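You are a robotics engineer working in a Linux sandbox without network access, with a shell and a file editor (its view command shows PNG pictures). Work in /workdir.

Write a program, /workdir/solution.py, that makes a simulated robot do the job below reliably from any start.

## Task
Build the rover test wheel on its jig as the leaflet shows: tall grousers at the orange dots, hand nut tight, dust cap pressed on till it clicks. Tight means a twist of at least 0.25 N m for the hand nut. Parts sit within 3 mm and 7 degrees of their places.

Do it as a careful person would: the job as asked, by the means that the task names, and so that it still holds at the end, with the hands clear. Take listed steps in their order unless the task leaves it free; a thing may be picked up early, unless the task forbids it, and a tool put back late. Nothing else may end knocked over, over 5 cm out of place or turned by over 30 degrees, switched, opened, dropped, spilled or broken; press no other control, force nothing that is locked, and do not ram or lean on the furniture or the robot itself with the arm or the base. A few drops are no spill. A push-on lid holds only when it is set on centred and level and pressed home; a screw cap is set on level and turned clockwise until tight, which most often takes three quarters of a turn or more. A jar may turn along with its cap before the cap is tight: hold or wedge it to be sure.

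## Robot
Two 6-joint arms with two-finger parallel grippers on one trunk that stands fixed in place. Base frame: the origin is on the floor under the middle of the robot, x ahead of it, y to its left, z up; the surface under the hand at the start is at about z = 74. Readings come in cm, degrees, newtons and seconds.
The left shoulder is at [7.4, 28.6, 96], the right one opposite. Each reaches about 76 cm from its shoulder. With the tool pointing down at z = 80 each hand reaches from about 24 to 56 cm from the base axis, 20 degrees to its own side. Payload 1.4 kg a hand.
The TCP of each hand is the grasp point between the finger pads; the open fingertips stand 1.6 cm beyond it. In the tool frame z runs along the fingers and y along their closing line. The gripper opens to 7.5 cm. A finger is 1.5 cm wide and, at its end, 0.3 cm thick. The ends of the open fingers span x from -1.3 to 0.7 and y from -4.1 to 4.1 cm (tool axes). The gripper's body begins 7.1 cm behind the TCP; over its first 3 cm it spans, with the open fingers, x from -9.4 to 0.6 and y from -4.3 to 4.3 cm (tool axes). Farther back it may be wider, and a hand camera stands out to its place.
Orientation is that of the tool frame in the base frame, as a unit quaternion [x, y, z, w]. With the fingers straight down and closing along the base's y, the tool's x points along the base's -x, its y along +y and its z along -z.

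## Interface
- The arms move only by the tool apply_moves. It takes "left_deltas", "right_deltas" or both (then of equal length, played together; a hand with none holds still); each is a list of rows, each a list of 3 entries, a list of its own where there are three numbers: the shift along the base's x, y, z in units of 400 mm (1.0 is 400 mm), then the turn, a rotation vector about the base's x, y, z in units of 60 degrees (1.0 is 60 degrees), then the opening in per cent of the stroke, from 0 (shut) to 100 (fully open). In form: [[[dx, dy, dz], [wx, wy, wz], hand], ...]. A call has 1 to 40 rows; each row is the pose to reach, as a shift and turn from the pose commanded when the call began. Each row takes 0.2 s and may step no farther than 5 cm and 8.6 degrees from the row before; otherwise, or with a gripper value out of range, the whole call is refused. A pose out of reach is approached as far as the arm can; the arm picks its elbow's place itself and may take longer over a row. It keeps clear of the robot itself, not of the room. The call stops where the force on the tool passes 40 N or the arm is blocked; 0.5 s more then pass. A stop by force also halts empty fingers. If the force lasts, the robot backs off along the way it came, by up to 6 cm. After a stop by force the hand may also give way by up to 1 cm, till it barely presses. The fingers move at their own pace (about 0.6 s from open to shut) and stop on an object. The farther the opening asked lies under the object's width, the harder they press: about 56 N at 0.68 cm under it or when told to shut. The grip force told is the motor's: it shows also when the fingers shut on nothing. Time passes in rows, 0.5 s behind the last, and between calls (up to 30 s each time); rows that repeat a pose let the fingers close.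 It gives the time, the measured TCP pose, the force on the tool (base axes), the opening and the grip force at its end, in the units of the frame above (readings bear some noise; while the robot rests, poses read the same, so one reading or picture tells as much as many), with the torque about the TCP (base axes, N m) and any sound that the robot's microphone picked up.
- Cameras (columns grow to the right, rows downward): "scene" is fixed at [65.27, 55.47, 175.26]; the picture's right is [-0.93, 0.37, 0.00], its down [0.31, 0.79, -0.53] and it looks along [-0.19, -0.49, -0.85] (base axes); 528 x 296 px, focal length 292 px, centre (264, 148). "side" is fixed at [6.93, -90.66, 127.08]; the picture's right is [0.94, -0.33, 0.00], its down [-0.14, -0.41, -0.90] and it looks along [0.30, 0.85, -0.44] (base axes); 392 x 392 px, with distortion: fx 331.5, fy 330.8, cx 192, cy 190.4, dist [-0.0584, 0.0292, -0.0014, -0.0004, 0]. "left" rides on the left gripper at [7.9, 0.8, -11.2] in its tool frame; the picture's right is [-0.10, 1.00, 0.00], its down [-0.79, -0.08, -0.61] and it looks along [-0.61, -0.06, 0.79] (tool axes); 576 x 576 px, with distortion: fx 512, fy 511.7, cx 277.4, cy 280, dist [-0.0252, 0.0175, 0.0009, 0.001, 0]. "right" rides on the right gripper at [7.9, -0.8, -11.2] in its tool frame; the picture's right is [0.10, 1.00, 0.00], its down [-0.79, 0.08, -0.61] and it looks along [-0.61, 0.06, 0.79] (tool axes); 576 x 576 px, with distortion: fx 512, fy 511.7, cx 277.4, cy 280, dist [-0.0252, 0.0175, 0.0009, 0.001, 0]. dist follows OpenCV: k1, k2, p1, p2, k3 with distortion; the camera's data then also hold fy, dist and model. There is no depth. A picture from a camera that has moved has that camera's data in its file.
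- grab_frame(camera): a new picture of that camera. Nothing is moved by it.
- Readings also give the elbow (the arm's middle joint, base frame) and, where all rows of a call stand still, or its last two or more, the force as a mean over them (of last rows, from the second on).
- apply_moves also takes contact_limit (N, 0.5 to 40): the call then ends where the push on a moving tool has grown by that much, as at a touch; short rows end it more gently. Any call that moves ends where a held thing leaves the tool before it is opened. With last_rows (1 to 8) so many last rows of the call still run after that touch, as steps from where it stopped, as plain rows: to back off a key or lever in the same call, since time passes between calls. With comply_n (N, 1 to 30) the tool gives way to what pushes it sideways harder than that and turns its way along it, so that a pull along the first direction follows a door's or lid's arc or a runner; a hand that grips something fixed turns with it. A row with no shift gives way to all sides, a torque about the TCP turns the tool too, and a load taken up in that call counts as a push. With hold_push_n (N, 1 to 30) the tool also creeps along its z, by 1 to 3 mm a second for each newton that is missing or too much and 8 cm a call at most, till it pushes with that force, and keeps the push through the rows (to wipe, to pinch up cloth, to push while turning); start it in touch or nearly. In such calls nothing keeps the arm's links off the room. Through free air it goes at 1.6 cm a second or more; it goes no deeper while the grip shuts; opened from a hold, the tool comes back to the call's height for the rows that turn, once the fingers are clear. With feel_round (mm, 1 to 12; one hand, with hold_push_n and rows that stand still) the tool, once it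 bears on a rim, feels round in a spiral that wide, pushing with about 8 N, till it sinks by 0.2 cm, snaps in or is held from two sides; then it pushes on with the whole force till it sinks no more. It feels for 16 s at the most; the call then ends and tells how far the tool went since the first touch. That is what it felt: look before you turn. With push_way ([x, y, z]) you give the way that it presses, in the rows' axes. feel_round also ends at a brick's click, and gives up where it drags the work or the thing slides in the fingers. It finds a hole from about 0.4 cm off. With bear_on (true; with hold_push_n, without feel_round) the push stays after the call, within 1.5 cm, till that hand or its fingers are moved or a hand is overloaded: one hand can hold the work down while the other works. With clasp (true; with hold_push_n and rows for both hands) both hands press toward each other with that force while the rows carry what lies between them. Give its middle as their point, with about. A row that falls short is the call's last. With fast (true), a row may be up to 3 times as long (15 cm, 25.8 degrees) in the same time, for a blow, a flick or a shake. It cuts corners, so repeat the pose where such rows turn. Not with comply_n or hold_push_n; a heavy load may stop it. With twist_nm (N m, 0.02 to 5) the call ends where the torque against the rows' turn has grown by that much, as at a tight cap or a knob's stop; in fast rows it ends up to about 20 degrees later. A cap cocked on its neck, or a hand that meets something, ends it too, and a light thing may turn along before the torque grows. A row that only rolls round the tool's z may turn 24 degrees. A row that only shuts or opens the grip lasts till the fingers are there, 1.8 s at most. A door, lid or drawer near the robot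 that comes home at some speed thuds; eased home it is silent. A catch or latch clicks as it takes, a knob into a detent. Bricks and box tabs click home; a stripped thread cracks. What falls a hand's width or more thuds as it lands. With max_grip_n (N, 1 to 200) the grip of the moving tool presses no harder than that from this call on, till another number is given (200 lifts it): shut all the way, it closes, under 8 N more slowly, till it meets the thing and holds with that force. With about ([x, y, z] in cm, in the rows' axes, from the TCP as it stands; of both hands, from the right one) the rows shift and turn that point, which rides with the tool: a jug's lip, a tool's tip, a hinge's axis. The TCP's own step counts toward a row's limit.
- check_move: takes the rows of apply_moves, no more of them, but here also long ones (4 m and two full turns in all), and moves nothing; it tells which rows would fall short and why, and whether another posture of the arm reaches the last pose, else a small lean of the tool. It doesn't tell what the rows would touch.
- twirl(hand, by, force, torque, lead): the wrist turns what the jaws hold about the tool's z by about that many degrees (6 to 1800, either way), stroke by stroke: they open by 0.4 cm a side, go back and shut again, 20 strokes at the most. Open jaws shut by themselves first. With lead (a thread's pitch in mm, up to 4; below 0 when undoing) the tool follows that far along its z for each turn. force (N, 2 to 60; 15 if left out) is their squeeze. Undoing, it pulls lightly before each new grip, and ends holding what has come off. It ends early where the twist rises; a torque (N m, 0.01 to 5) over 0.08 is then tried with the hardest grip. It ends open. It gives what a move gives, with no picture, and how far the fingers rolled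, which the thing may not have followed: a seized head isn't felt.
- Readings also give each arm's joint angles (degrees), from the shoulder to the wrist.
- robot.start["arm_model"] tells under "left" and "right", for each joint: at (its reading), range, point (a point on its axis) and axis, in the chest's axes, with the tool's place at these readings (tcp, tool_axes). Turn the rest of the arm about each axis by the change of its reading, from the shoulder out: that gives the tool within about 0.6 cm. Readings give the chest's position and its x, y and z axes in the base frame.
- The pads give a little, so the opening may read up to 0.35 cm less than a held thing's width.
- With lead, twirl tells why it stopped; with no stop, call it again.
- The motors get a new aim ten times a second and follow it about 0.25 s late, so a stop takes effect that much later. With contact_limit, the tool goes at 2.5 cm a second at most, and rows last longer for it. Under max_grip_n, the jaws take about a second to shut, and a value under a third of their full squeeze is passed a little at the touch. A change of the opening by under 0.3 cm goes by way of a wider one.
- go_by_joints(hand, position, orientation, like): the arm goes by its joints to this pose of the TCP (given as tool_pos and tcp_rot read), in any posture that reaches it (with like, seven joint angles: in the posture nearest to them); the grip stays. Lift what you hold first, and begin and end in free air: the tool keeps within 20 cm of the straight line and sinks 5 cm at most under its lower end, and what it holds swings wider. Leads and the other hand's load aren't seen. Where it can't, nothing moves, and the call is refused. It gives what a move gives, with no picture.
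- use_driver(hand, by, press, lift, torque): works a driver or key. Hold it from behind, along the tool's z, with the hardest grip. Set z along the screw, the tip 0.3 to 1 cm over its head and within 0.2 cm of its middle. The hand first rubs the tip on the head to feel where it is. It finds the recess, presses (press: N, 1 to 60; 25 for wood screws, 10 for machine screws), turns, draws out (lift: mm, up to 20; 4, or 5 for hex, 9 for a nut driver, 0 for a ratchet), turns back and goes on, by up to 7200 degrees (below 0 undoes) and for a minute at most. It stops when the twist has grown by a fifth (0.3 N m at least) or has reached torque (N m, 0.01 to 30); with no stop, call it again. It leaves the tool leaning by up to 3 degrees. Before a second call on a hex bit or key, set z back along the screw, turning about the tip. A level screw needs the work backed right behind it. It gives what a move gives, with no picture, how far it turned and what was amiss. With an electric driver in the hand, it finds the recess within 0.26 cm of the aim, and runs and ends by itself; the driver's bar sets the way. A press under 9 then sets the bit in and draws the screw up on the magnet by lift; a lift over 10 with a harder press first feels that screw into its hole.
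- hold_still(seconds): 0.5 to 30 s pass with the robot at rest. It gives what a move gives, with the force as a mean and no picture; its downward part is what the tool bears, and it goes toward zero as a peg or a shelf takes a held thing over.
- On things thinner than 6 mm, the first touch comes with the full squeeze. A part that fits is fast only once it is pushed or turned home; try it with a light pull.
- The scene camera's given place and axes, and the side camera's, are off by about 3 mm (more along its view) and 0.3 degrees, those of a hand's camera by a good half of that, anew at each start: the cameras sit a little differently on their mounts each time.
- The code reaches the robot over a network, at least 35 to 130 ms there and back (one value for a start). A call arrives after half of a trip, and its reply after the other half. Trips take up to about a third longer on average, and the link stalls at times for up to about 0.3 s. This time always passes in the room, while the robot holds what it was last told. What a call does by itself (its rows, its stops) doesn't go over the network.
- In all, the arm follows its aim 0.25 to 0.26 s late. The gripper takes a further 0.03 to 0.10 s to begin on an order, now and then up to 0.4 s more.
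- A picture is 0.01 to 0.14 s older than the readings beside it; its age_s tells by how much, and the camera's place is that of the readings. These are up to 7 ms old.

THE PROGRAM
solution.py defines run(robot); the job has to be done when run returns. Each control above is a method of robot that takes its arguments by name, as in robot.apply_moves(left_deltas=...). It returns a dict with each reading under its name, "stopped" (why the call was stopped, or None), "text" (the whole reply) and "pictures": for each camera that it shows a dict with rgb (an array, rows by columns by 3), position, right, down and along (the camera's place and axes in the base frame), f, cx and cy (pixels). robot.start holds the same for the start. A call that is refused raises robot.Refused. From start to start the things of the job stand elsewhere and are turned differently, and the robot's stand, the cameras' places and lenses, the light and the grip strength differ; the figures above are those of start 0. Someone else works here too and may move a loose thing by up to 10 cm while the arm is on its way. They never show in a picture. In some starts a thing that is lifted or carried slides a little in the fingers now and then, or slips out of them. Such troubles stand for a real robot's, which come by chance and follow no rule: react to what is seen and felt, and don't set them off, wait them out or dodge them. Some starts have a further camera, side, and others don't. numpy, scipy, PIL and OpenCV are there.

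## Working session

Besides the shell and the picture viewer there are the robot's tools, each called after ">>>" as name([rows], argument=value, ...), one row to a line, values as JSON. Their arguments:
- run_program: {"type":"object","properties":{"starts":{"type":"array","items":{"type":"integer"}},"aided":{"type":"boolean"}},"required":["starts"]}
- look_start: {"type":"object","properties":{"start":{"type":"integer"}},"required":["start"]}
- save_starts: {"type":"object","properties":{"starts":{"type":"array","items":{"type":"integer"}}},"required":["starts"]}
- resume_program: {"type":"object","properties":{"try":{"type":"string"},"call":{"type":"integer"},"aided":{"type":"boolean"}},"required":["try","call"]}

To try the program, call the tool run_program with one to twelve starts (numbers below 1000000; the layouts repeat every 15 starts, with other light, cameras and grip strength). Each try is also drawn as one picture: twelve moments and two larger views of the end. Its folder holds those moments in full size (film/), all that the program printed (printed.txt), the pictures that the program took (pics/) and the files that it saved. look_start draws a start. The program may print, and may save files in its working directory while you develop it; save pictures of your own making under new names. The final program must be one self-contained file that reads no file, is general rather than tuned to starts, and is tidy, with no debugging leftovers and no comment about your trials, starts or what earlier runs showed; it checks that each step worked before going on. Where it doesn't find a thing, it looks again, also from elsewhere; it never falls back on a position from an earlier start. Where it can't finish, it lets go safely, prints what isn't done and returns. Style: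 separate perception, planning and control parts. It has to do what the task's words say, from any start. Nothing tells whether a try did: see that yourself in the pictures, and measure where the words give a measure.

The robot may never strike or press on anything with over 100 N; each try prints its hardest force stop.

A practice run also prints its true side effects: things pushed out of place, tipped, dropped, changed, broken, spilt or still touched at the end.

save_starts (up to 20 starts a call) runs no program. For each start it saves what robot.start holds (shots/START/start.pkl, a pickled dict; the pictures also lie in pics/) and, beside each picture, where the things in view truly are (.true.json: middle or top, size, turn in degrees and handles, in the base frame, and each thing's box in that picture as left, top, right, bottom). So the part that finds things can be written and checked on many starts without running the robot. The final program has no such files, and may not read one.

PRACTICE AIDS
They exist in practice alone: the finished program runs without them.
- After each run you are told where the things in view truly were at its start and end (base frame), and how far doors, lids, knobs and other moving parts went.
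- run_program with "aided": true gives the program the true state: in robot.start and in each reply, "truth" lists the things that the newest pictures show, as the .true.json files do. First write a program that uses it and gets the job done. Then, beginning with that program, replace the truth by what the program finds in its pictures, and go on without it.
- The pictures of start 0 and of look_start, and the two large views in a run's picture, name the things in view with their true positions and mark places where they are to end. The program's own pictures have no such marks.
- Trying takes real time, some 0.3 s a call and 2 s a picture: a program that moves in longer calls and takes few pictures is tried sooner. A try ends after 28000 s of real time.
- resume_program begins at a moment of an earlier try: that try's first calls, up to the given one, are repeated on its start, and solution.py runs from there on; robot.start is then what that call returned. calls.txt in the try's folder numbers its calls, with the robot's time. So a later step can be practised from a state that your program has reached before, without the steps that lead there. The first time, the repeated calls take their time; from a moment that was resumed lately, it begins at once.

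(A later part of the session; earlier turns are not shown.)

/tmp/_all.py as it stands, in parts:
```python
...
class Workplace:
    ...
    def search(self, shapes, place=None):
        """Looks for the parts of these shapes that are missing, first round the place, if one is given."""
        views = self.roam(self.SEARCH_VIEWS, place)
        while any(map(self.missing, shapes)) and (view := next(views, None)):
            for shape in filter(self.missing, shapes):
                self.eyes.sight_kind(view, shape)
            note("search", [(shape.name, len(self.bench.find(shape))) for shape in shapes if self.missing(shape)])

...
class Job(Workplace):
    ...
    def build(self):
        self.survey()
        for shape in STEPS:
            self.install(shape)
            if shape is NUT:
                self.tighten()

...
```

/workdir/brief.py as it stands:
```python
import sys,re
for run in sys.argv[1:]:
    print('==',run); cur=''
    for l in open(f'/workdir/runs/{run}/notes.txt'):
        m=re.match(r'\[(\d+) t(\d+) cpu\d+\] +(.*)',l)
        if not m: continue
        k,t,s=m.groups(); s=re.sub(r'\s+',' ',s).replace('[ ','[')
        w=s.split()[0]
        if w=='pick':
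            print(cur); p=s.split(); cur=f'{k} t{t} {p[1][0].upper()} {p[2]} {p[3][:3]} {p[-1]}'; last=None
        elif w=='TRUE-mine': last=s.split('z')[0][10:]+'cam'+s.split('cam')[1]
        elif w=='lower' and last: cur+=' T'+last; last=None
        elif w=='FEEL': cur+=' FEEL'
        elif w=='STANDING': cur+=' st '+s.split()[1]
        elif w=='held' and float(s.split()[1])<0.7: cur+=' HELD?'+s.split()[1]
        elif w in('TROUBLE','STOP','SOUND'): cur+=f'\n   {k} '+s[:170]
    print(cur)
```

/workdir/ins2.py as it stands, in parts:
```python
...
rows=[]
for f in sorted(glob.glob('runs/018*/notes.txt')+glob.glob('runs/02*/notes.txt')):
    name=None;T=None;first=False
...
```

```bash
cd /workdir; ls runs | tr '\n' ' '; echo; grep -h -c "" runs/01[5-9]*/notes.txt | tr '\n' ' '; echo; grep "TROUBLE\|STOP" runs/01[5-9]*/notes.txt runs/02*/notes.txt | grep -v "twist\|torque" | sed 's#runs/##; s#/notes.txt##' | cut -c1-170; python - <<'EOF'
import glob,re
for f in sorted(glob.glob('/workdir/runs/01[5-9]*/notes.txt')+glob.glob('/workdir/runs/02*/notes.txt')):
    for l in open(f):
        m=re.search(r'change \[(.*?)\]',l)
        if m:
            v=list(map(float,m.group(1).split()))
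            if max(map(abs,v[:3]))>1.8: print(f.split('/')[3],l[:140].strip())
EOF
```

```text
002_start0 003_start0 004_start0 005_start0 006_start0 006_start2 007_start0 008_start0 009_start0 009_start1 009_start3 009_start5 010_start0 010_start2 010_start4 011_start0 011_start2 011_start4 011_start6 012_start6 013_start6 014_start0 014_start1 014_start2 014_start4 015_start1 015_start3 015_start5 015_start7 015_start8 015_start9 016_start3 017_start3 018_start18 018_start24 018_start25 018_start27 018_start5 018_start7 019_start27 020_start17 020_start19 020_start21 020_start26 020_start28 020_start29 020_start30 
335 254 122 163 375 452 504 524 567 500 457 579 
015_start1:[110 t235 cpu43] TROUBLE the tall grouser has moved
015_start1:[114 t242 cpu44] TROUBLE the tall grouser has moved
015_start1:[247 t499 cpu70] TROUBLE the wheel cover is not where it was
015_start1:[253 t511 cpu72] TROUBLE the wheel cover is not where it was
015_start1:[259 t522 cpu73] TROUBLE the wheel cover is not where it was
015_start3:[54 t139 cpu32] TROUBLE the fingers missed the wheel drum
015_start3:[204 t428 cpu60] STOP None ["right hand out of reach, approached as far as the arm can: row 3 (row 3: the arm would meet the robot's body; short by 0.5 cm and 
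015_start3:[204 t428 cpu60] TROUBLE the right arm was stopped: out of reach
015_start3:[255 t542 cpu78] STOP None ["right hand out of reach, approached as far as the arm can: row 3 (row 3: the arm would meet the robot's body; short by 0.5 cm and 
015_start3:[255 t542 cpu78] TROUBLE the right arm was stopped: out of reach
015_start3:[260 t551 cpu81] STOP None ["right hand out of reach, approached as far as the arm can: row 3 (row 3: the arm would meet the robot's body; short by 0.5 cm and 
015_start3:[260 t551 cpu81] TROUBLE the right arm was stopped: out of reach
015_start3:[265 t560 cpu84] STOP None ["right hand out of reach, approached as far as the arm can: row 3 (row 3: the arm would meet the robot's body; short by 0.4 cm and 
015_start3:[265 t560 cpu84] TROUBLE the right arm was stopped: out of reach
015_start3:[270 t569 cpu87] STOP None ["right hand out of reach, approached as far as the arm can: row 3 (row 3: the arm would meet the robot's body; short by 0.5 cm and 
015_start3:[270 t569 cpu87] TROUBLE the right arm was stopped: out of reach
015_start3:[275 t578 cpu90] STOP None ["right hand out of reach, approached as far as the arm can: row 3 (row 3: the arm would meet the robot's body; short by 0.3 cm and 
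015_start3:[275 t578 cpu90] TROUBLE the right arm was stopped: out of reach
015_start3:[280 t586 cpu92] STOP None ["right hand out of reach, approached as far as the arm can: row 3 (row 3: the arm would meet the robot's body; short by 0.4 cm and 
015_start3:[280 t586 cpu92] TROUBLE the right arm was stopped: out of reach
015_start3:[285 t596 cpu96] STOP None ["right hand out of reach, approached as far as the arm can: row 3 (row 3: the arm would meet the robot's body; short by 0.6 cm and 
015_start3:[285 t596 cpu96] TROUBLE the right arm was stopped: out of reach
015_start3:[290 t605 cpu100] STOP None ["right hand out of reach, approached as far as the arm can: row 3 (row 3: the arm would meet the robot's body; short by 0.5 cm and
015_start3:[290 t605 cpu100] TROUBLE the right arm was stopped: out of reach
015_start3:[295 t614 cpu103] STOP None ["right hand out of reach, approached as far as the arm can: row 3 (row 3: the arm would meet the robot's body; short by 0.5 cm and
015_start3:[295 t614 cpu103] TROUBLE the right arm was stopped: out of reach
015_start7:[97 t210 cpu42] TROUBLE a pose is out of the right arm's reach
015_start7:[141 t300 cpu53] TROUBLE the tall grouser has fallen off
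015_start7:[162 t343 cpu59] TROUBLE the tall grouser is not where it was
015_start7:[168 t359 cpu62] TROUBLE the tall grouser is not where it was
015_start7:[174 t374 cpu66] TROUBLE the tall grouser is not where it was
015_start7:[180 t389 cpu70] TROUBLE the tall grouser is not where it was
015_start7:[186 t406 cpu75] TROUBLE the tall grouser is not where it was
015_start7:[192 t421 cpu78] TROUBLE the tall grouser is not where it was
015_start7:[198 t439 cpu84] TROUBLE the tall grouser is not where it was
015_start7:[204 t455 cpu88] TROUBLE the tall grouser is not where it was
015_start7:[210 t472 cpu94] TROUBLE the tall grouser is not where it was
015_start8:[127 t274 cpu45] STOP None ["left hand out of reach, approached as far as the arm can: row 9 (row 9: the arm would meet the robot's body; short by 0.4 cm and 0
015_start8:[127 t274 cpu45] TROUBLE the left arm was stopped: out of reach
015_start8:[131 t280 cpu46] TROUBLE the tall grouser is not where it was
015_start8:[155 t326 cpu52] TROUBLE the tall grouser has moved
015_start8:[160 t341 cpu55] TROUBLE the tall grouser is not where it was
015_start8:[281 t577 cpu81] TROUBLE the short grouser is not where it was
015_start8:[352 t702 cpu94] TROUBLE the fingers missed the hand nut
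015_start9:[81 t238 cpu62] TROUBLE the hub spacer does not go in
015_start9:[119 t321 cpu65] TROUBLE the hub spacer does not go in
015_start9:[155 t403 cpu67] TROUBLE the hub spacer does not go in
015_start9:[193 t490 cpu70] TROUBLE the hub spacer does not go in
015_start9:[260 t624 cpu77] TROUBLE the wheel drum does not go in
015_start9:[304 t718 cpu80] TROUBLE the wheel drum does not go in
015_start9:[343 t811 cpu87] TROUBLE the wheel drum does not go in
015_start9:[387 t914 cpu97] TROUBLE the wheel drum does not go in
015_start9:[401 t943 cpu101] STOP stopped in row 9 (left hand): the held thing left the tool; the commanded pose is now the measured one []
015_start9:[401 t943 cpu101] TROUBLE the left arm was stopped: stopped in row 9 (left hand): the held thing left the tool; the commanded pose is now the measured one
015_start9:[440 t1035 cpu108] TROUBLE the wheel drum does not go in
015_start9:[454 t1061 cpu111] STOP stopped in row 1 (left hand): the held thing left the tool; the commanded pose is now the measured one []
015_start9:[454 t1061 cpu111] TROUBLE the left arm was stopped: stopped in row 1 (left hand): the held thing left the tool; the commanded pose is now the measured one
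015_start9:[466 t1086 cpu115] TROUBLE a pose is out of the left arm's reach
015_start9:[511 t1192 cpu119] TROUBLE the wheel drum does not go in
018_start24:[271 t564 cpu96] TROUBLE the short grouser does not go in
018_start24:[316 t643 cpu103] TROUBLE the short grouser has slipped out of the fingers
018_start24:[324 t662 cpu104] STOP stopped in row 28 (right hand): the force on the tool passed its limit at 40 N (the readings are from after the stop); the commanded po
018_start24:[324 t662 cpu104] TROUBLE the right arm was stopped: stopped in row 28 (right hand): the force on the tool passed its limit at 40 N (the readings are from aft
018_start24:[393 t774 cpu113] TROUBLE the fingers missed the hand nut
018_start27:[52 t173 cpu61] TROUBLE the hub spacer has moved
018_start27:[57 t186 cpu62] TROUBLE the hub spacer has moved
018_start27:[62 t200 cpu63] TROUBLE the hub spacer has moved
018_start5:[396 t894 cpu107] STOP stopped in row 14 (right hand): the held thing left the tool; the commanded pose is now the measured one []
018_start5:[397 t895 cpu107] TROUBLE the fingers missed the nut
020_start26:[270 t548 cpu111] STOP stopped in row 5 (left hand): the force on the tool passed its limit at 40 N (the readings are from after the stop); the commanded pose
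020_start26:[270 t548 cpu111] TROUBLE the left arm was stopped: stopped in row 5 (left hand): the force on the tool passed its limit at 40 N (the readings are from after 
020_start26:[432 t868 cpu138] TROUBLE the short grouser does not go in
020_start28:[434 t953 cpu127] STOP stopped in row 13 (right hand): the held thing left the tool; the commanded pose is now the measured one []
020_start28:[435 t954 cpu127] TROUBLE the fingers missed the nut
020_start28:[451 t979 cpu128] STOP stopped in row 17 (right hand): the held thing left the tool; the commanded pose is now the measured one []
015_start1 [110 t235 cpu43] pick left tall grouser [42.64 34.33 77.81] change [  2.94  -0.44   0.01   0.06   0.02 173.37] cost 1.51 seat
015_start1 [114 t242 cpu44] pick left tall grouser [42.93 34.32 77.7 ] change [   3.14   -0.13   -0.11   -0.36    0.19 -175.16] cost 1.66 seat
015_start7 [146 t310 cpu54] pick left tall grouser [37.36 42.06 77.74] change [  0.76   1.89   0.21   0.23  -1.43 -20.75] cost 1.27 seat
015_start8 [155 t326 cpu52] pick right tall grouser [20.56  3.37 74.61] change [   0.91    2.13   -0.28    0.13   -0.1  -100.61] cost 1.78 stage
```

```bash
cd /workdir; python -c "import dev; dev.build()"; rm -rf /tmp/src_021; cp -r src /tmp/src_021
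```

```text
(no output)
```

>>> run_program(starts=[31,33,35,37,38,39,40,43], aided=true)

```text
start 31: the program ran to its end; ended at 1056 s after 509 calls; force stops 0; side effects: none; picture: runs/021_start31/film.png
truly, at the start (base frame, cm): hub spacer middle [65.1, 22.5, 75.8], turned 98.0 degrees; wheel drum middle [49.8, 50.8, 78.0], turned 166.0 degrees; tall grouser middle [32.8, 19.5, 76.8], turned -86.0 degrees; short grouser middle [36.4, -2.8, 77.8], turned -18.0 degrees; tall grouser middle [39.2, 23.7, 77.8], turned -180.0 degrees; short grouser middle [37.6, -7.9, 77.8], turned 101.0 degrees; tall grouser middle [45.1, 25.8, 77.8], turned -75.0 degrees; short grouser middle [39.7, -12.8, 77.8], turned -180.0 degrees; tall grouser middle [43.8, 33.0, 77.8], turned -116.0 degrees; short grouser middle [31.0, -21.5, 74.5], turned -70.0 degrees; tall grouser middle [34.7, 45.5, 77.8], turned -90.0 degrees; short grouser middle [40.6, -27.6, 77.8], turned 23.0 degrees; wheel cover middle [53.3, -33.7, 75.8], turned 99.0 degrees; thick washer middle [63.0, -10.3, 76.3], turned -90.0 degrees; hand nut middle [56.1, -14.8, 75.9], turned 18.0 degrees; dust cap middle [51.0, 22.7, 75.8], turned 172.0 degrees
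truly, at the end (base frame, cm): hub spacer middle [55.5, 8.3, 79.8], turned 69.0 degrees; wheel drum middle [55.5, 8.3, 80.6], turned 125.0 degrees; tall grouser middle [64.9, 8.0, 80.7], turned -1.0 degrees; short grouser middle [62.9, 13.4, 80.7], turned 35.0 degrees; tall grouser middle [58.6, 17.2, 80.7], turned 71.0 degrees; short grouser middle [52.9, 16.9, 80.7], turned 107.0 degrees; tall grouser middle [58.2, -0.8, 80.7], turned -73.0 degrees; short grouser middle [52.5, -0.3, 80.7], turned -109.0 degrees; tall grouser middle [47.9, 13.9, 80.7], turned 143.0 degrees; short grouser middle [62.7, 2.8, 80.7], turned -37.0 degrees; tall grouser middle [47.7, 2.9, 80.7], turned -145.0 degrees; short grouser middle [46.5, 8.5, 80.7], turned 179.0 degrees; wheel cover middle [55.5, 8.2, 84.4], turned 123.0 degrees; thick washer middle [55.5, 8.3, 85.4], turned -83.0 degrees; hand nut middle [55.5, 8.2, 86.7], turned -71.0 degrees; dust cap middle [55.5, 8.2, 88.7], turned 139.0 degrees
The wheel is built: the hand nut bore 0.66 N m and the dust cap clicked.

start 33: the program ran to its end; ended at 997 s after 464 calls; force stops 0; side effects: none; picture: runs/021_start33/film.png
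truly, at the start (base frame, cm): hub spacer middle [30.5, -3.4, 75.8], turned -103.0 degrees; wheel drum middle [42.0, 36.3, 78.0], turned 2.0 degrees; tall grouser middle [27.9, 5.2, 77.8], turned -136.0 degrees; short grouser middle [20.7, -18.0, 74.5], turned -89.0 degrees; tall grouser middle [32.8, 11.9, 77.8], turned 62.0 degrees; short grouser middle [20.7, -28.9, 74.5], turned -44.0 degrees; tall grouser middle [26.7, 13.7, 77.8], turned -29.0 degrees; short grouser middle [24.5, -32.0, 77.8], turned -69.0 degrees; tall grouser middle [35.1, 19.8, 77.8], turned 39.0 degrees; short grouser middle [22.5, -36.7, 76.8], turned 45.0 degrees; tall grouser middle [26.5, 27.5, 77.8], turned 57.0 degrees; short grouser middle [29.2, -42.6, 77.8], turned 176.0 degrees; wheel cover middle [44.7, -40.7, 75.8], turned 169.0 degrees; thick washer middle [53.0, -25.3, 76.3], turned -90.0 degrees; hand nut middle [37.1, -24.0, 75.9], turned 164.0 degrees; dust cap middle [39.9, 14.5, 75.8], turned 24.0 degrees
truly, at the end (base frame, cm): hub spacer middle [45.6, -6.8, 79.8], turned -91.0 degrees; wheel drum middle [45.5, -6.8, 80.6], turned -20.0 degrees; tall grouser middle [37.7, -12.2, 80.7], turned -146.0 degrees; short grouser middle [42.9, 1.9, 80.7], turned 106.0 degrees; tall grouser middle [54.9, -7.0, 80.7], turned -2.0 degrees; short grouser middle [52.9, -1.7, 80.7], turned 34.0 degrees; tall grouser middle [48.2, -15.9, 80.7], turned -74.0 degrees; short grouser middle [42.5, -15.3, 80.7], turned -110.0 degrees; tall grouser middle [48.6, 2.1, 80.7], turned 70.0 degrees; short grouser middle [36.5, -6.5, 80.7], turned 178.0 degrees; tall grouser middle [38.0, -1.0, 80.7], turned 142.0 degrees; short grouser middle [52.6, -12.3, 80.7], turned -38.0 degrees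; wheel cover middle [45.5, -6.8, 84.4], turned -163.0 degrees; thick washer middle [45.4, -6.7, 85.5], turned -64.0 degrees; hand nut middle [45.5, -6.8, 86.7], turned 112.0 degrees; dust cap middle [45.5, -6.8, 88.7], turned 7.0 degrees
The wheel is built: the hand nut bore 0.57 N m and the dust cap clicked.

start 35: the program ran to its end; ended at 924 s after 454 calls; force stops 0; side effects: none; picture: runs/021_start35/film.png
truly, at the start (base frame, cm): hub spacer middle [29.7, 35.5, 75.8], turned -125.0 degrees; wheel drum middle [50.1, 39.4, 78.0], turned 10.0 degrees; tall grouser middle [34.1, 1.4, 77.8], turned -105.0 degrees; short grouser middle [33.9, -6.7, 77.8], turned 44.0 degrees; tall grouser middle [33.4, 14.7, 77.8], turned -125.0 degrees; short grouser middle [38.1, -16.6, 77.8], turned 113.0 degrees; tall grouser middle [25.4, 21.5, 75.5], turned 151.0 degrees; short grouser middle [32.3, -20.3, 77.8], turned 171.0 degrees; tall grouser middle [38.8, 20.7, 77.8], turned 155.0 degrees; short grouser middle [32.1, -25.8, 77.8], turned -139.0 degrees; tall grouser middle [30.6, 26.5, 77.8], turned -168.0 degrees; short grouser middle [32.3, -38.5, 77.8], turned -34.0 degrees; wheel cover middle [49.9, -38.1, 75.8], turned -54.0 degrees; thick washer middle [58.0, -20.3, 76.3], turned -90.0 degrees; hand nut middle [48.8, -17.6, 75.9], turned 24.0 degrees; dust cap middle [40.9, 16.3, 75.8], turned 15.0 degrees
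truly, at the end (base frame, cm): hub spacer middle [50.5, -1.7, 79.8], turned 139.0 degrees; wheel drum middle [50.5, -1.8, 80.6], turned -92.0 degrees; tall grouser middle [53.0, -10.9, 80.7], turned -74.0 degrees; short grouser middle [58.0, 3.2, 80.7], turned 33.0 degrees; tall grouser middle [42.6, -7.0, 80.7], turned -146.0 degrees; short grouser middle [48.1, 6.9, 80.7], turned 106.0 degrees; tall grouser middle [59.9, -2.1, 80.7], turned -2.0 degrees; short grouser middle [41.5, -1.4, 80.7], turned 178.0 degrees; tall grouser middle [53.8, 7.1, 80.7], turned 70.0 degrees; short grouser middle [57.6, -7.4, 80.7], turned -39.0 degrees; tall grouser middle [43.1, 4.1, 80.7], turned 142.0 degrees; short grouser middle [47.3, -10.2, 80.7], turned -110.0 degrees; wheel cover middle [50.5, -1.8, 84.4], turned -20.0 degrees; thick washer middle [50.5, -1.7, 85.4], turned -81.0 degrees; hand nut middle [50.5, -1.8, 86.7], turned -64.0 degrees; dust cap middle [50.5, -1.8, 88.7], turned 2.0 degrees
The wheel is built: the hand nut bore 0.65 N m and the dust cap clicked.

start 37: the program ran to its end; ended at 991 s after 484 calls; force stops 0; side effects: none; picture: runs/021_start37/film.png
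truly, at the start (base frame, cm): hub spacer middle [57.2, 24.4, 75.8], turned 74.0 degrees; wheel drum middle [52.0, 42.7, 78.0], turned -90.0 degrees; tall grouser middle [44.7, 21.3, 77.8], turned -128.0 degrees; short grouser middle [26.2, 1.8, 74.5], turned 49.0 degrees; tall grouser middle [31.9, 24.6, 77.8], turned -1.0 degrees; short grouser middle [32.9, -3.9, 77.8], turned 129.0 degrees; tall grouser middle [39.9, 29.1, 77.8], turned 121.0 degrees; short grouser middle [38.9, -17.3, 77.8], turned -73.0 degrees; tall grouser middle [29.7, 33.5, 77.8], turned -60.0 degrees; short grouser middle [31.4, -21.3, 77.8], turned -16.0 degrees; tall grouser middle [36.4, 43.3, 77.8], turned -24.0 degrees; short grouser middle [38.6, -28.0, 77.8], turned 14.0 degrees; wheel cover middle [53.3, -29.6, 75.8], turned -75.0 degrees; thick washer middle [58.0, -10.3, 76.3], turned -90.0 degrees; hand nut middle [46.4, -11.9, 75.9], turned -24.0 degrees; dust cap middle [48.9, 26.4, 75.8], turned 177.0 degrees
truly, at the end (base frame, cm): hub spacer middle [50.5, 8.3, 79.8], turned 56.0 degrees; wheel drum middle [50.5, 8.2, 80.6], turned -165.0 degrees; tall grouser middle [43.1, 14.1, 80.7], turned 141.0 degrees; short grouser middle [57.6, 2.6, 80.7], turned -38.0 degrees; tall grouser middle [53.0, -0.9, 80.7], turned -75.0 degrees; tall grouser middle [53.9, 17.0, 80.7], turned 69.0 degrees; short grouser middle [47.4, -0.2, 80.7], turned -111.0 degrees; tall grouser middle [42.6, 3.0, 80.7], turned -147.0 degrees; short grouser middle [58.0, 13.2, 80.7], turned 33.0 degrees; tall grouser middle [59.9, 7.8, 80.7], turned -3.0 degrees; short grouser middle [41.5, 8.6, 80.7], turned 177.0 degrees; wheel cover middle [50.5, 8.2, 84.4], turned -18.0 degrees; thick washer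 middle [50.4, 8.3, 85.4], turned -62.0 degrees; hand nut middle [50.5, 8.2, 86.7], turned -88.0 degrees; dust cap middle [50.5, 8.2, 88.7], turned 146.0 degrees
The wheel is built: the hand nut bore 0.60 N m and the dust cap clicked.

start 38: the program ran to its end; ended at 1059 s after 495 calls; force stops 0; side effects: none; picture: runs/021_start38/film.png
truly, at the start (base frame, cm): hub spacer middle [40.3, 12.5, 75.8], turned 145.0 degrees; wheel drum middle [43.0, 34.8, 78.0], turned 175.0 degrees; tall grouser middle [20.9, 3.8, 74.5], turned 93.0 degrees; short grouser middle [29.7, -7.3, 77.8], turned 152.0 degrees; tall grouser middle [25.7, 11.6, 77.8], turned -18.0 degrees; short grouser middle [30.9, -15.2, 77.8], turned 149.0 degrees; tall grouser middle [35.1, 21.7, 77.8], turned -89.0 degrees; short grouser middle [22.6, -24.2, 76.8], turned -167.0 degrees; tall grouser middle [22.7, 26.7, 76.8], turned 70.0 degrees; short grouser middle [29.7, -28.3, 77.8], turned -180.0 degrees; tall grouser middle [24.9, 35.0, 77.8], turned 85.0 degrees; short grouser middle [22.3, -30.5, 76.8], turned 89.0 degrees; wheel cover middle [39.5, -42.6, 75.8], turned -15.0 degrees; thick washer middle [53.0, -20.3, 76.3], turned -90.0 degrees; hand nut middle [38.2, -22.1, 75.9], turned 138.0 degrees; dust cap middle [42.8, 20.6, 75.8], turned -38.0 degrees
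truly, at the end (base frame, cm): hub spacer middle [45.6, -1.8, 79.8], turned 121.0 degrees; wheel drum middle [45.5, -1.8, 80.6], turned 124.0 degrees; tall grouser middle [55.0, -2.0, 80.7], turned -2.0 degrees; short grouser middle [42.9, 6.9, 80.7], turned 107.0 degrees; tall grouser middle [48.2, -10.9, 80.7], turned -74.0 degrees; short grouser middle [36.5, -1.6, 80.7], turned 179.0 degrees; tall grouser middle [37.7, -7.1, 80.7], turned -146.0 degrees; short grouser middle [42.5, -10.3, 80.7], turned -110.0 degrees; tall grouser middle [38.0, 4.0, 80.7], turned 142.0 degrees; short grouser middle [52.6, -7.3, 80.7], turned -38.0 degrees; tall grouser middle [48.7, 7.1, 80.7], turned 70.0 degrees; short grouser middle [52.9, 3.3, 80.7], turned 35.0 degrees; wheel cover middle [45.5, -1.8, 84.4], turned 53.0 degrees; thick washer middle [45.5, -1.7, 85.5], turned -51.0 degrees; hand nut middle [45.5, -1.8, 86.7], turned -58.0 degrees; dust cap middle [45.5, -1.8, 88.7], turned -64.0 degrees
The wheel is built: the hand nut bore 0.56 N m and the dust cap clicked.

start 39: the program ran to its end; ended at 955 s after 461 calls; force stops 0; side effects: none; picture: runs/021_start39/film.png
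truly, at the start (base frame, cm): hub spacer middle [57.1, 26.5, 75.8], turned 109.0 degrees; wheel drum middle [51.8, 46.3, 78.0], turned -19.0 degrees; tall grouser middle [36.5, 12.3, 77.8], turned 96.0 degrees; short grouser middle [29.4, -3.5, 77.8], turned -7.0 degrees; tall grouser middle [40.8, 20.2, 77.8], turned -168.0 degrees; short grouser middle [40.8, -8.7, 77.8], turned -82.0 degrees; tall grouser middle [39.9, 24.1, 77.8], turned 128.0 degrees; short grouser middle [30.8, -10.6, 77.8], turned 81.0 degrees; tall grouser middle [32.7, 32.0, 77.8], turned 162.0 degrees; short grouser middle [25.4, -17.2, 74.5], turned -72.0 degrees; tall grouser middle [37.6, 37.7, 77.8], turned 18.0 degrees; short grouser middle [39.7, -16.8, 77.8], turned 127.0 degrees; wheel cover middle [54.2, -30.8, 75.8], turned -91.0 degrees; thick washer middle [58.0, -10.3, 76.3], turned -90.0 degrees; hand nut middle [51.5, -13.1, 75.9], turned -171.0 degrees; dust cap middle [46.3, 28.4, 75.8], turned -85.0 degrees
truly, at the end (base frame, cm): hub spacer middle [50.5, 8.3, 79.8], turned 74.0 degrees; wheel drum middle [50.5, 8.2, 80.6], turned -92.0 degrees; tall grouser middle [53.8, 17.1, 80.7], turned 70.0 degrees; short grouser middle [58.0, 13.2, 80.7], turned 34.0 degrees; tall grouser middle [42.7, 3.0, 80.7], turned -146.0 degrees; short grouser middle [47.4, -0.2, 80.7], turned -110.0 degrees; tall grouser middle [53.1, -0.9, 80.7], turned -74.0 degrees; short grouser middle [48.1, 16.9, 80.7], turned 106.0 degrees; tall grouser middle [43.1, 14.1, 80.7], turned 142.0 degrees; short grouser middle [57.6, 2.6, 80.7], turned -38.0 degrees; tall grouser middle [60.0, 7.8, 80.7], turned -2.0 degrees; short grouser middle [41.5, 8.6, 80.7], turned 178.0 degrees; wheel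 cover middle [50.5, 8.2, 84.4], turned -20.0 degrees; thick washer middle [50.5, 8.2, 85.4], turned -66.0 degrees; hand nut middle [50.5, 8.2, 86.7], turned 123.0 degrees; dust cap middle [50.5, 8.2, 88.7], turned -119.0 degrees
The wheel is built: the hand nut bore 0.64 N m and the dust cap clicked.

start 40: the program ran to its end; ended at 938 s after 454 calls; force stops 0; side effects: none; picture: runs/021_start40/film.png
truly, at the start (base frame, cm): hub spacer middle [56.1, 19.2, 75.8], turned -127.0 degrees; wheel drum middle [50.5, 36.8, 78.0], turned -51.0 degrees; tall grouser middle [37.8, 0.0, 77.8], turned -46.0 degrees; short grouser middle [36.3, -11.8, 77.8], turned -56.0 degrees; tall grouser middle [31.8, 9.4, 77.8], turned 94.0 degrees; short grouser middle [43.2, -19.2, 77.8], turned 163.0 degrees; tall grouser middle [43.1, 14.3, 77.8], turned -171.0 degrees; short grouser middle [25.3, -24.6, 75.0], turned 167.0 degrees; tall grouser middle [42.4, 21.8, 77.8], turned 31.0 degrees; short grouser middle [33.1, -31.9, 77.8], turned 27.0 degrees; tall grouser middle [34.4, 31.4, 77.8], turned 175.0 degrees; short grouser middle [32.2, -43.1, 77.8], turned 91.0 degrees; wheel cover middle [47.6, -50.3, 75.8], turned 152.0 degrees; thick washer middle [58.0, -25.3, 76.3], turned -90.0 degrees; hand nut middle [49.4, -20.7, 75.9], turned -31.0 degrees; dust cap middle [48.7, 15.5, 75.8], turned 15.0 degrees
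truly, at the end (base frame, cm): hub spacer middle [50.6, -6.7, 79.8], turned 159.0 degrees; wheel drum middle [50.5, -6.8, 80.6], turned -91.0 degrees; tall grouser middle [53.3, -15.8, 80.7], turned -73.0 degrees; tall grouser middle [60.0, -6.9, 80.7], turned -1.0 degrees; short grouser middle [47.6, -15.3, 80.7], turned -109.0 degrees; tall grouser middle [42.8, -12.2, 80.7], turned -145.0 degrees; short grouser middle [57.9, -1.7, 80.7], turned 34.0 degrees; tall grouser middle [53.6, 2.2, 80.7], turned 71.0 degrees; short grouser middle [47.9, 1.8, 80.7], turned 107.0 degrees; tall grouser middle [43.0, -1.1, 80.7], turned 143.0 degrees; short grouser middle [41.5, -6.6, 80.7], turned 179.0 degrees; wheel cover middle [50.5, -6.8, 84.4], turned -163.0 degrees; thick washer middle [50.5, -6.7, 85.4], turned -65.0 degrees; hand nut middle [50.5, -6.8, 86.7], turned -152.0 degrees; dust cap middle [50.5, -6.8, 88.7], turned -12.0 degrees
The wheel is built: the hand nut bore 0.58 N m and the dust cap clicked.

start 43: the program ran to its end; ended at 17 s after 6 calls; force stops 0; side effects: none; picture: runs/021_start43/film.png
truly, at the start (base frame, cm): hub spacer middle [56.7, 12.3, 75.8], turned -92.0 degrees; wheel drum middle [52.0, 32.7, 78.0], turned -90.0 degrees; tall grouser middle [40.5, 11.6, 77.8], turned 54.0 degrees; short grouser middle [30.1, -8.7, 77.8], turned -47.0 degrees; tall grouser middle [33.8, 15.1, 77.8], turned 55.0 degrees; short grouser middle [44.8, -17.4, 77.8], turned -14.0 degrees; tall grouser middle [45.2, 20.6, 77.8], turned 174.0 degrees; short grouser middle [41.6, -21.2, 77.8], turned -51.0 degrees; tall grouser middle [38.6, 23.8, 77.8], turned 27.0 degrees; short grouser middle [25.3, -32.3, 75.0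], turned -145.0 degrees; tall grouser middle [30.4, 28.9, 77.8], turned 150.0 degrees; short grouser middle [32.5, -32.7, 77.8], turned -5.0 degrees; wheel cover middle [48.2, -36.6, 75.8], turned -78.0 degrees; thick washer middle [58.0, -20.3, 76.3], turned -90.0 degrees; hand nut middle [49.5, -20.3, 75.9], turned 90.0 degrees; dust cap middle [48.4, 15.2, 75.8], turned 102.0 degrees
truly, at the end (base frame, cm): hub spacer middle [56.7, 12.3, 75.8], turned -92.0 degrees; wheel drum middle [52.0, 32.7, 78.0], turned -90.0 degrees; tall grouser middle [40.5, 11.6, 77.8], turned 54.0 degrees; short grouser middle [30.1, -8.7, 77.8], turned -47.0 degrees; tall grouser middle [33.8, 15.1, 77.8], turned 55.0 degrees; short grouser middle [44.8, -17.4, 77.8], turned -14.0 degrees; tall grouser middle [45.2, 20.6, 77.8], turned 174.0 degrees; short grouser middle [41.6, -21.2, 77.8], turned -51.0 degrees; tall grouser middle [38.6, 23.8, 77.8], turned 27.0 degrees; short grouser middle [25.3, -32.3, 75.0], turned -145.0 degrees; tall grouser middle [30.4, 28.9, 77.8], turned 150.0 degrees; short grouser middle [32.5, -32.7, 77.8], turned -5.0 degrees; wheel cover middle [48.2, -36.6, 75.8], turned -78.0 degrees; thick washer middle [58.0, -20.3, 76.3], turned -90.0 degrees; hand nut middle [49.5, -20.3, 75.9], turned 90.0 degrees; dust cap middle [48.4, 15.2, 75.8], turned 102.0 degrees
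Stopped: a pose is out of the right arm's reach.
Not done: 1 x hub spacer not fitted; 1 x wheel drum not fitted; 5 x tall grouser not fitted; 5 x short grouser not fitted; 1 x wheel cover not fitted; 1 x washer not fitted; 1 x hand nut not fitted; 1 x dust cap not fitted; the hand nut is not tight.
```

```bash
cd /workdir; cat runs/021_start43/notes.txt; python brief.py 021_start31 021_start33 021_start35 021_start37 021_start38 021_start39 021_start40 2>&1 | cut -c1-220 | tail -70
```

```text
[3 t8 cpu1]   jig 0.97 0.82
[3 t8 cpu1]     surprise 2.29
[3 t8 cpu1]   holders 0.00 0.00 [0. 0. 0. 0. 0. 0.]
[5 t12 cpu2]   jig 0.99 1.00
[5 t12 cpu2]     surprise 1.56
[5 t12 cpu2]     surprise 2.05
[5 t12 cpu2]   holders 0.90 168.00 [-0.04  0.01 -0.01 -0.06 -0.01 -0.12]
176 t391 L tall gro seat T[-0.01 0.07 -0.01] cam [-0.04 -0.69 -0.72] st -0.07
196 t428 L tall gro stage
210 t455 R tall gro stage
223 t483 R tall gro seat T[-0.05 0.07 -0.04] cam [0.86 0.03 -0.51] st 0.04
237 t505 R short gro seat T[-0.02 0.12 0.01] cam [0.05 -0.77 -0.64] st -0.06
251 t527 R short gro seat T[-0. 0.12 0.05] cam [0.04 -0.68 -0.73] st -0.05
267 t552 R short gro seat T[-0.03 -0.01 0.1 ] cam [-0.47 -0.05 -0.88] st -0.06
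287 t590 R short gro seat T[0.02 -0.09 0.01] cam [-0.04 0.78 -0.63] st -0.11
303 t618 R short gro stage
317 t646 L short gro seat T[-0.01 0.01 -0. ] cam [-0.05 -0.84 -0.54] st 0.01
334 t675 R wheel cov seat T[-0.04 0.01 0.01] cam [0.43 0.68 -0.59] st -0.00
350 t701 R washer [53 seat T[-0.06 0.08 -0.06] cam [0.82 0.05 -0.57] st 0.05
370 t735 R hand nut seat
   376 STOP stopped in row 8 (right hand): the held thing left the tool; the commanded pose is now the measured one []
   376 SOUND ['heard: thud']
   376 TROUBLE the right arm was stopped: stopped in row 8 (right hand): the held thing left the tool; the commanded pose is now the measured one
382 t756 R hand nut seat T[0.06 -0. -0.13] cam [0.5 0.06 -0.86] st 0.21
   425 STOP stopped in row 3 (right hand): the torque grew by the amount asked; the commanded pose is now the measured one [] st 0.18
475 t1022 L dust cap seat T[-0.06 -0.02 -0.07] cam [0.82 -0.05 -0.57] FEEL
   490 SOUND ['heard: snap'] st 0.15
== 021_start39

52 t170 L hub spa seat T[-0.09 0.03 -0.02] cam [0.87 -0.07 -0.48] st 0.05
67 t194 L wheel dru seat T[0.05 -0.08 -0.01] cam [-0.85 0.04 -0.53] st -0.00
85 t223 L tall gro seat T[0.04 0.05 -0.02] cam [-0.05 -0.76 -0.65] st 0.05
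101 t249 L tall gro seat T[0.08 -0.04 -0.03] cam [-0.72 0.06 -0.69] st 0.00
117 t275 L tall gro seat T[0. -0.03 0.11] cam [0.05 0.65 -0.76] T[0.06 0.08 0.15] cam [0.05 0.66 -0.75] st 0.12
137 t304 L tall gro seat T[-0.07 0. -0.03] cam [0.92 -0.06 -0.4 ] st 0.00
155 t335 L tall gro stage
169 t368 R tall gro seat T[0.06 -0.01 -0.03] cam [-0.07 0.83 -0.55] st 0.05
187 t400 L short gro seat T[-0.06 0.11 0.02] cam [-0.07 -0.68 -0.73] st 0.17
206 t435 R short gro seat T[-0.01 0.11 -0.02] cam [0.07 -0.84 -0.54] st 0.08
223 t466 L short gro seat T[-0.05 0.04 -0.05] cam [0.06 0.83 -0.55] st 0.03
240 t492 L short gro seat T[-0.01 0.1 -0.01] cam [-0.07 -0.88 -0.47] st 0.18
257 t524 R short gro stage
270 t544 R short gro stage
284 t574 L short gro seat T[-0.07 -0. -0.05] cam [0.9 -0.04 -0.43] st 0.00
301 t606 R wheel cov seat T[0.03 -0.04 0.02] cam [0.49 0.79 -0.37] st 0.00
317 t634 R washer [58 seat T[-0.04 0.04 -0.09] cam [0.93 0.07 -0.35] st 0.03
331 t656 R hand nut seat T[-0.05 0.07 -0.06] cam [0.93 0.06 -0.37] st 0.15
   369 STOP stopped in row 8 (left hand): the torque grew by the amount asked; the commanded pose is now the measured one []
   399 STOP stopped in row 5 (left hand): the torque grew by the amount asked; the commanded pose is now the measured one []
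   417 STOP stopped in row 17 (left hand): the held thing left the tool; the commanded pose is now the measured one []
   418 TROUBLE the fingers missed the nut st 0.05
446 t931 L dust cap seat T[-0.1 -0. -0.08] cam [0.81 -0.06 -0.58]
   456 SOUND ['heard: snap'] st 0.17
== 021_start40

52 t166 L hub spa seat T[-0.13 0.07 0. ] cam [0.93 -0.06 -0.37] st 0.10
71 t204 L wheel dru seat T[-0.02 -0.04 0.04] cam [-0.9 0.04 -0.44] st 0.00
88 t236 R tall gro seat T[0.01 -0.02 0.05] cam [-0.05 0.77 -0.64] st -0.02
103 t264 L tall gro seat T[0.06 -0.01 0.1 ] cam [-0.73 0.06 -0.68] st 0.00
117 t287 L tall gro seat T[0.04 -0.06 -0.03] cam [-0.04 -0.84 -0.55] st 0.07
135 t317 L tall gro seat T[-0.06 -0.08 -0. ] cam [0.05 0.84 -0.54] st 0.08
154 t354 R tall gro seat T[-0.08 -0.08 0.03] cam [0.91 0.04 -0.42] st 0.03
171 t382 R short gro seat T[0.07 -0.13 0.03] cam [-0.06 0.83 -0.55] st 0.04
187 t409 R short gro seat T[-0.09 0.06 -0.01] cam [0.05 -0.68 -0.73] T[-0.08 0.01 -0.04] cam [0.05 -0.69 -0.72] T[-0.02 0.01 -0.01] cam [0.04 -0.69 -0.72] T[-0.07 0.01 0.02] cam [0.04 -0.69 -0.73] st -0.07
222 t463 R short gro seat T[-0.02 0.08 0.11] cam [0.03 -0.77 -0.64] st 0.04
238 t488 R short gro seat T[0.03 0.07 0.05] cam [-0.64 -0.04 -0.77] st -0.09
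252 t514 R short gro stage
265 t536 R short gro stage
278 t562 R short gro seat T[-0.07 -0.02 0.03] cam [0.9 0.05 -0.43] st 0.00
294 t589 R wheel cov seat T[-0.02 0.03 0.06] cam [0.75 0.29 -0.6 ] st 0.00
310 t616 R washer [58 seat T[0.05 -0.01 -0.09] cam [0.82 0.04 -0.58] st 0.12
324 t637 R hand nut seat T[-0.07 0.07 -0.01] cam [0.93 0.04 -0.36] st 0.14
   355 STOP stopped in row 3 (right hand): the torque grew by the amount asked; the commanded pose is now the measured one []
   379 STOP stopped in row 20 (right hand): the torque grew by the amount asked; the commanded pose is now the measured one []
   395 STOP stopped in row 3 (right hand): the torque grew by the amount asked; the commanded pose is now the measured one [] st 0.10
436 t904 L dust cap seat T[0. -0.02 -0.07] cam [0.93 -0.06 -0.38] FEEL
   449 SOUND ['heard: snap'] st 0.12
```

```bash
cd /workdir; grep "TROUBLE\|STOP\|FEEL\|STANDING None\|search" runs/021*/notes.txt | grep -v "torque grew" | sed 's#runs/021_##; s#/notes.txt##' | cut -c1-150; sed -n '/370 t735/,/386 t/p' runs/021_start38/notes.txt | cut -c1-160 | head -30;  sed -n '/\[399 t/,/\[424 t/p' runs/021_start39/notes.txt | cut -c1-160 | head -50
```

```text
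start31:[80 t215 cpu62]  FEEL (0.25, 0.5) [-0.08  0.03  0.14 -0.01  0.49 -0.21]
start31:[194 t415 cpu79]  FEEL (0.25, 0.5) [ 0.19  0.31  0.91  1.25 -0.45 -0.19]
start31:[196 t421 cpu80]  FEEL (0.5, 0.8) [ 0.14  0.32  0.7   0.97 -0.3  -0.01]
start31:[261 t537 cpu90] TROUBLE the short grouser has slipped out of the fingers
start31:[265 t542 cpu91] search []
start31:[318 t644 cpu100] STOP stopped in row 7 (right hand): the held thing left the tool; the commanded pose is now the measured one []
start31:[318 t644 cpu100] TROUBLE the right arm was stopped: stopped in row 7 (right hand): the held thing left the tool; the commanded pose is now th
start31:[322 t651 cpu101] search []
start31:[334 t678 cpu103]  FEEL (0.25, 0.5) [ 0.4   0.25  1.04  0.46 -1.3  -0.16]
start31:[336 t684 cpu103]  FEEL (0.5, 0.8) [ 0.42  0.14  1.08  0.66 -1.4   0.04]
start31:[343 t699 cpu104]  FEEL (0.25, 0.5) [ 0.39  0.18  1.16  0.85 -1.27 -0.17]
start31:[345 t706 cpu104]  FEEL (0.5, 0.8) [ 0.44 -0.09  0.96  0.56 -1.22 -0.42]
start31:[352 t720 cpu105]  FEEL (0.25, 0.5) [-0.21 -0.19  0.16 -0.1   0.34 -0.18]
start33:[428 t939 cpu110] STOP stopped in row 13 (right hand): the held thing left the tool; the commanded pose is now the measured one []
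start33:[429 t940 cpu110] TROUBLE the fingers missed the nut
start35:[71 t192 cpu60] TROUBLE the fingers do not get down to the wheel drum
start35:[414 t865 cpu103] STOP stopped in row 18 (right hand): the held thing left the tool; the commanded pose is now the measured one []
start38:[58 t183 cpu65] STOP stopped in row 8 (left hand): the held thing left the tool; the commanded pose is now the measured one []
start38:[58 t183 cpu65] TROUBLE the left arm was stopped: stopped in row 8 (left hand): the held thing left the tool; the commanded pose is now the me
start38:[63 t195 cpu66] search []
start38:[168 t375 cpu81] TROUBLE the tall grouser has moved
start38:[172 t382 cpu82] TROUBLE the tall grouser has moved
start38:[376 t745 cpu111] STOP stopped in row 8 (right hand): the held thing left the tool; the commanded pose is now the measured one []
start38:[376 t745 cpu111] TROUBLE the right arm was stopped: stopped in row 8 (right hand): the held thing left the tool; the commanded pose is now th
start38:[380 t751 cpu111] search []
start38:[487 t1045 cpu119]  FEEL (0.25, 0.5) [ 0.11 -0.02  0.47  0.08 -0.34  0.11]
start39:[417 t894 cpu109] STOP stopped in row 17 (left hand): the held thing left the tool; the commanded pose is now the measured one []
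start39:[418 t895 cpu109] TROUBLE the fingers missed the nut
start40:[445 t924 cpu103]  FEEL (0.25, 0.5) [ 0.01  0.02  0.35 -0.02  0.19 -0.03]
[370 t735 cpu110]   holders 1.00 21.00 [ 0.06 -0.03  0.01 -0.03 -0.07 -0.02]
[370 t735 cpu111] pick right hand nut [ 38.29 -22.02  76.01] change [-0.06  0.02  0.01 -0.17  0.13 -0.  ] cost 0.11 seat
[373 t741 cpu111]  miss [ 0.08 -0.11  0.14] width 3.86 3.93
[375 t742 cpu111]   held 0.98 150.00 [ 0.17  0.01 -0.11  0.32 -0.35 -0.43]
[376 t745 cpu111] STOP stopped in row 8 (right hand): the held thing left the tool; the commanded pose is now the measured one []
[376 t745 cpu111] SOUND ['heard: thud']
[376 t745 cpu111] TROUBLE the right arm was stopped: stopped in row 8 (right hand): the held thing left the tool; the commanded pose is now the measured one
[380 t751 cpu111]   holders 0.98 56.00 [ 0.02 -0.02  0.   -0.03 -0.03  0.03]
[380 t751 cpu111] search []
[380 t751 cpu112] snap 380
[382 t756 cpu112]   holders 0.00 0.00 [0. 0. 0. 0. 0. 0.]
[382 t756 cpu112] pick right hand nut [ 43.62 -14.43  76.06] change [ 0.1   0.08  0.02 -0.2  -0.11  0.  ] cost 1.14 seat
[385 t762 cpu112]  miss [0.03 0.   0.04] width 3.80 3.93
[387 t763 cpu112]   held 0.91 125.00 [ 0.14 -0.   -0.54 -0.21  0.3  -0.21]
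[390 t775 cpu113]   held 0.92 145.00 [ 0.05  0.   -0.38  0.07 -2.07 -0.57]
[390 t775 cpu113]   wheel 0.91 148.00 20
[390 t775 cpu113]     surprise 1.71
[390 t775 cpu113]   TRUE-mine [ 0.06 -0.02 -0.11] z 90.20 tilt 2 cam [ 0.53  0.05 -0.85]
[390 t775 cpu113]   err [ 0.2   0.03 -0.14  0.11 -2.19 -0.57]
[392 t777 cpu114]   held 0.86 134.00 [ 0.01  0.    0.02  0.1  -0.57  0.7 ]
[392 t777 cpu114]   wheel 0.90 153.00 20
[392 t777 cpu114]     surprise 1.61
[392 t777 cpu114]   TRUE-mine [ 0.06 -0.   -0.13] z 90.20 tilt 1 cam [ 0.5   0.06 -0.86]
[392 t777 cpu114]   err [-0.09  0.1  -0.12  0.77 -0.65  0.53]
[393 t780 cpu114]   err [-0.09 -0.07 -0.27  0.05  0.03  0.07]
[394 t782 cpu114]   err [ 0.02  0.05 -0.03  0.07 -0.08 -0.05]
[395 t784 cpu114]  lower 1.80 [-0.   -0.06 -0.08  0.05  0.05 -0.04]
[396 t785 cpu114]  lower 1.05 [-0.11 -0.02 -0.09  0.    0.28 -0.28]
[399 t787 cpu114]   wheel 0.87 162.00 20
[399 t787 cpu114]     surprise 1.63
[399 t849 cpu109] STOP stopped in row 5 (left hand): the torque grew by the amount asked; the commanded pose is now the measured one []
[401 t851 cpu109]   twist 30.67 -0.11 [0.15, 0.15, 0.01] 52.50
[402 t852 cpu109]   twist 28.67 -0.02 [0.1, 0.21, 0.1] 52.90
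[403 t853 cpu109]   twist 26.67 -0.08 [-0.11, -0.23, 0.04] 52.50
[404 t854 cpu109]   twist 24.67 -0.12 [0.04, 0.12, 0.0] 52.10
[405 t855 cpu109]   twist 22.67 -0.13 [0.1, 0.15, -0.01] 52.80
[406 t856 cpu109]   twist 20.67 -0.04 [-0.08, -0.14, 0.09] 52.80
[408 t861 cpu109]   stroke 0.21 0.15 [ 0.02 -0.37 11.11] 52.50
[411 t872 cpu109]   stroke 0.16 0.11 [ 0.09 -0.26 11.02] 36.10
[414 t884 cpu109]   stroke 0.10 0.05 [ 0.05 -0.66 11.02] 34.30
[417 t894 cpu109] STOP stopped in row 17 (left hand): the held thing left the tool; the commanded pose is now the measured one []
[418 t895 cpu109] TROUBLE the fingers missed the nut
[422 t902 cpu110]   wheel 0.89 109.00 20
[422 t902 cpu110]     surprise 0.35
[422 t902 cpu110]   seated hand nut (0.88, 142.0, array([ 0.  , -0.05,  0.07, -0.01, -0.03,  0.03]))
[422 t902 cpu110]  screw left 44.00 -96.00 142.50 0.07
[425 t908 cpu110]   twist 42.47 0.15 [0.21, 0.06, 0.32] 53.20
[426 t909 cpu110]   twist 40.47 0.50 [0.33, 0.26, 0.6] 52.40
[427 t910 cpu110]   twist 38.47 0.45 [-0.15, -0.13, 0.56] 52.90
[428 t911 cpu110]   twist 36.47 0.45 [-0.17, -0.06, 0.58] 52.90
[429 t912 cpu110]   twist 34.47 0.43 [-0.06, 0.03, 0.56] 53.20
[430 t914 cpu110]   twist 32.47 0.47 [-0.11, 0.0, 0.58] 53.00
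[431 t914 cpu110]   twist 30.47 0.48 [-0.17, -0.04, 0.6] 53.00
[432 t916 cpu110]   twist 28.47 0.51 [-0.12, 0.0, 0.62] 52.80
[433 t916 cpu110]   twist 26.47 0.68 [0.37, 0.51, 0.75] 52.90
[434 t918 cpu110]   twist 24.47 0.28 [-0.17, -0.14, 0.4] 51.70
[435 t918 cpu110]   twist 22.47 0.08 [-0.03, -0.15, 0.21] 50.00
[436 t920 cpu110]   twist 20.47 0.16 [-0.13, -0.2, 0.29] 48.20
[437 t920 cpu110]   twist 18.47 0.31 [-0.08, -0.19, 0.44] 47.70
[438 t922 cpu110]   twist 16.47 0.54 [0.0, -0.04, 0.67] 48.00
[439 t922 cpu110]   twist 14.47 0.64 [0.12, 0.01, 0.77] 48.90
[440 t924 cpu110]   twist 12.47 0.73 [0.14, 0.08, 0.86] 49.00
[441 t924 cpu110]   twist 10.47 0.80 [0.12, 0.13, 0.93] 49.60
[444 t927 cpu111]   wheel 0.93 84.00 20
[444 t927 cpu111]     surprise 1.18
[444 t927 cpu111]   seated hand nut (0.84, 143.0, array([-0.04, -0.01,  0.05, -0.06, -0.24, -0.44]))
[444 t927 cpu111]  STANDING 0.05
[444 t927 cpu111] snap 444
[446 t931 cpu111]   holders 0.00 0.00 [ 0.  0.  0.  0.  0. -0.]
[446 t931 cpu112] pick left dust cap [46.37 28.55 75.92] change [-0.06  0.05  0.06  0.04 -0.18 -0.  ] cost 0.49 seat
[449 t937 cpu112]  miss [-0.07 -0.07 -0.03] width 1.89 1.99
[451 t938 cpu112]   held 0.97 56.00 [ 0.26 -0.02 -0.07 -0.2  -0.64  0.16]
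[453 t942 cpu112]   held 0.88 51.00 [-0.06  0.    0.03 -0.37  0.01  0.32]
[453 t942 cpu112]   wheel 0.89 133.00 20
[453 t942 cpu112]     surprise 1.11
[453 t942 cpu112]   TRUE-mine [-0.1  -0.   -0.08] z 90.10 tilt 1 cam [ 0.81 -0.06 -0.58]
[453 t942 cpu112]   err [-0.04  0.03 -0.17 -0.28  0.24  0.15]
[454 t944 cpu112]  lower -0.30 [ 0.11  0.02  0.39 -0.24 -0.36  0.08]
[455 t945 cpu112]  press 4 [ 0.12 -0.06 13.05] 0.61 [4.3, -3.0, 6.5]
[456 t947 cpu112] SOUND ['heard: snap']
```

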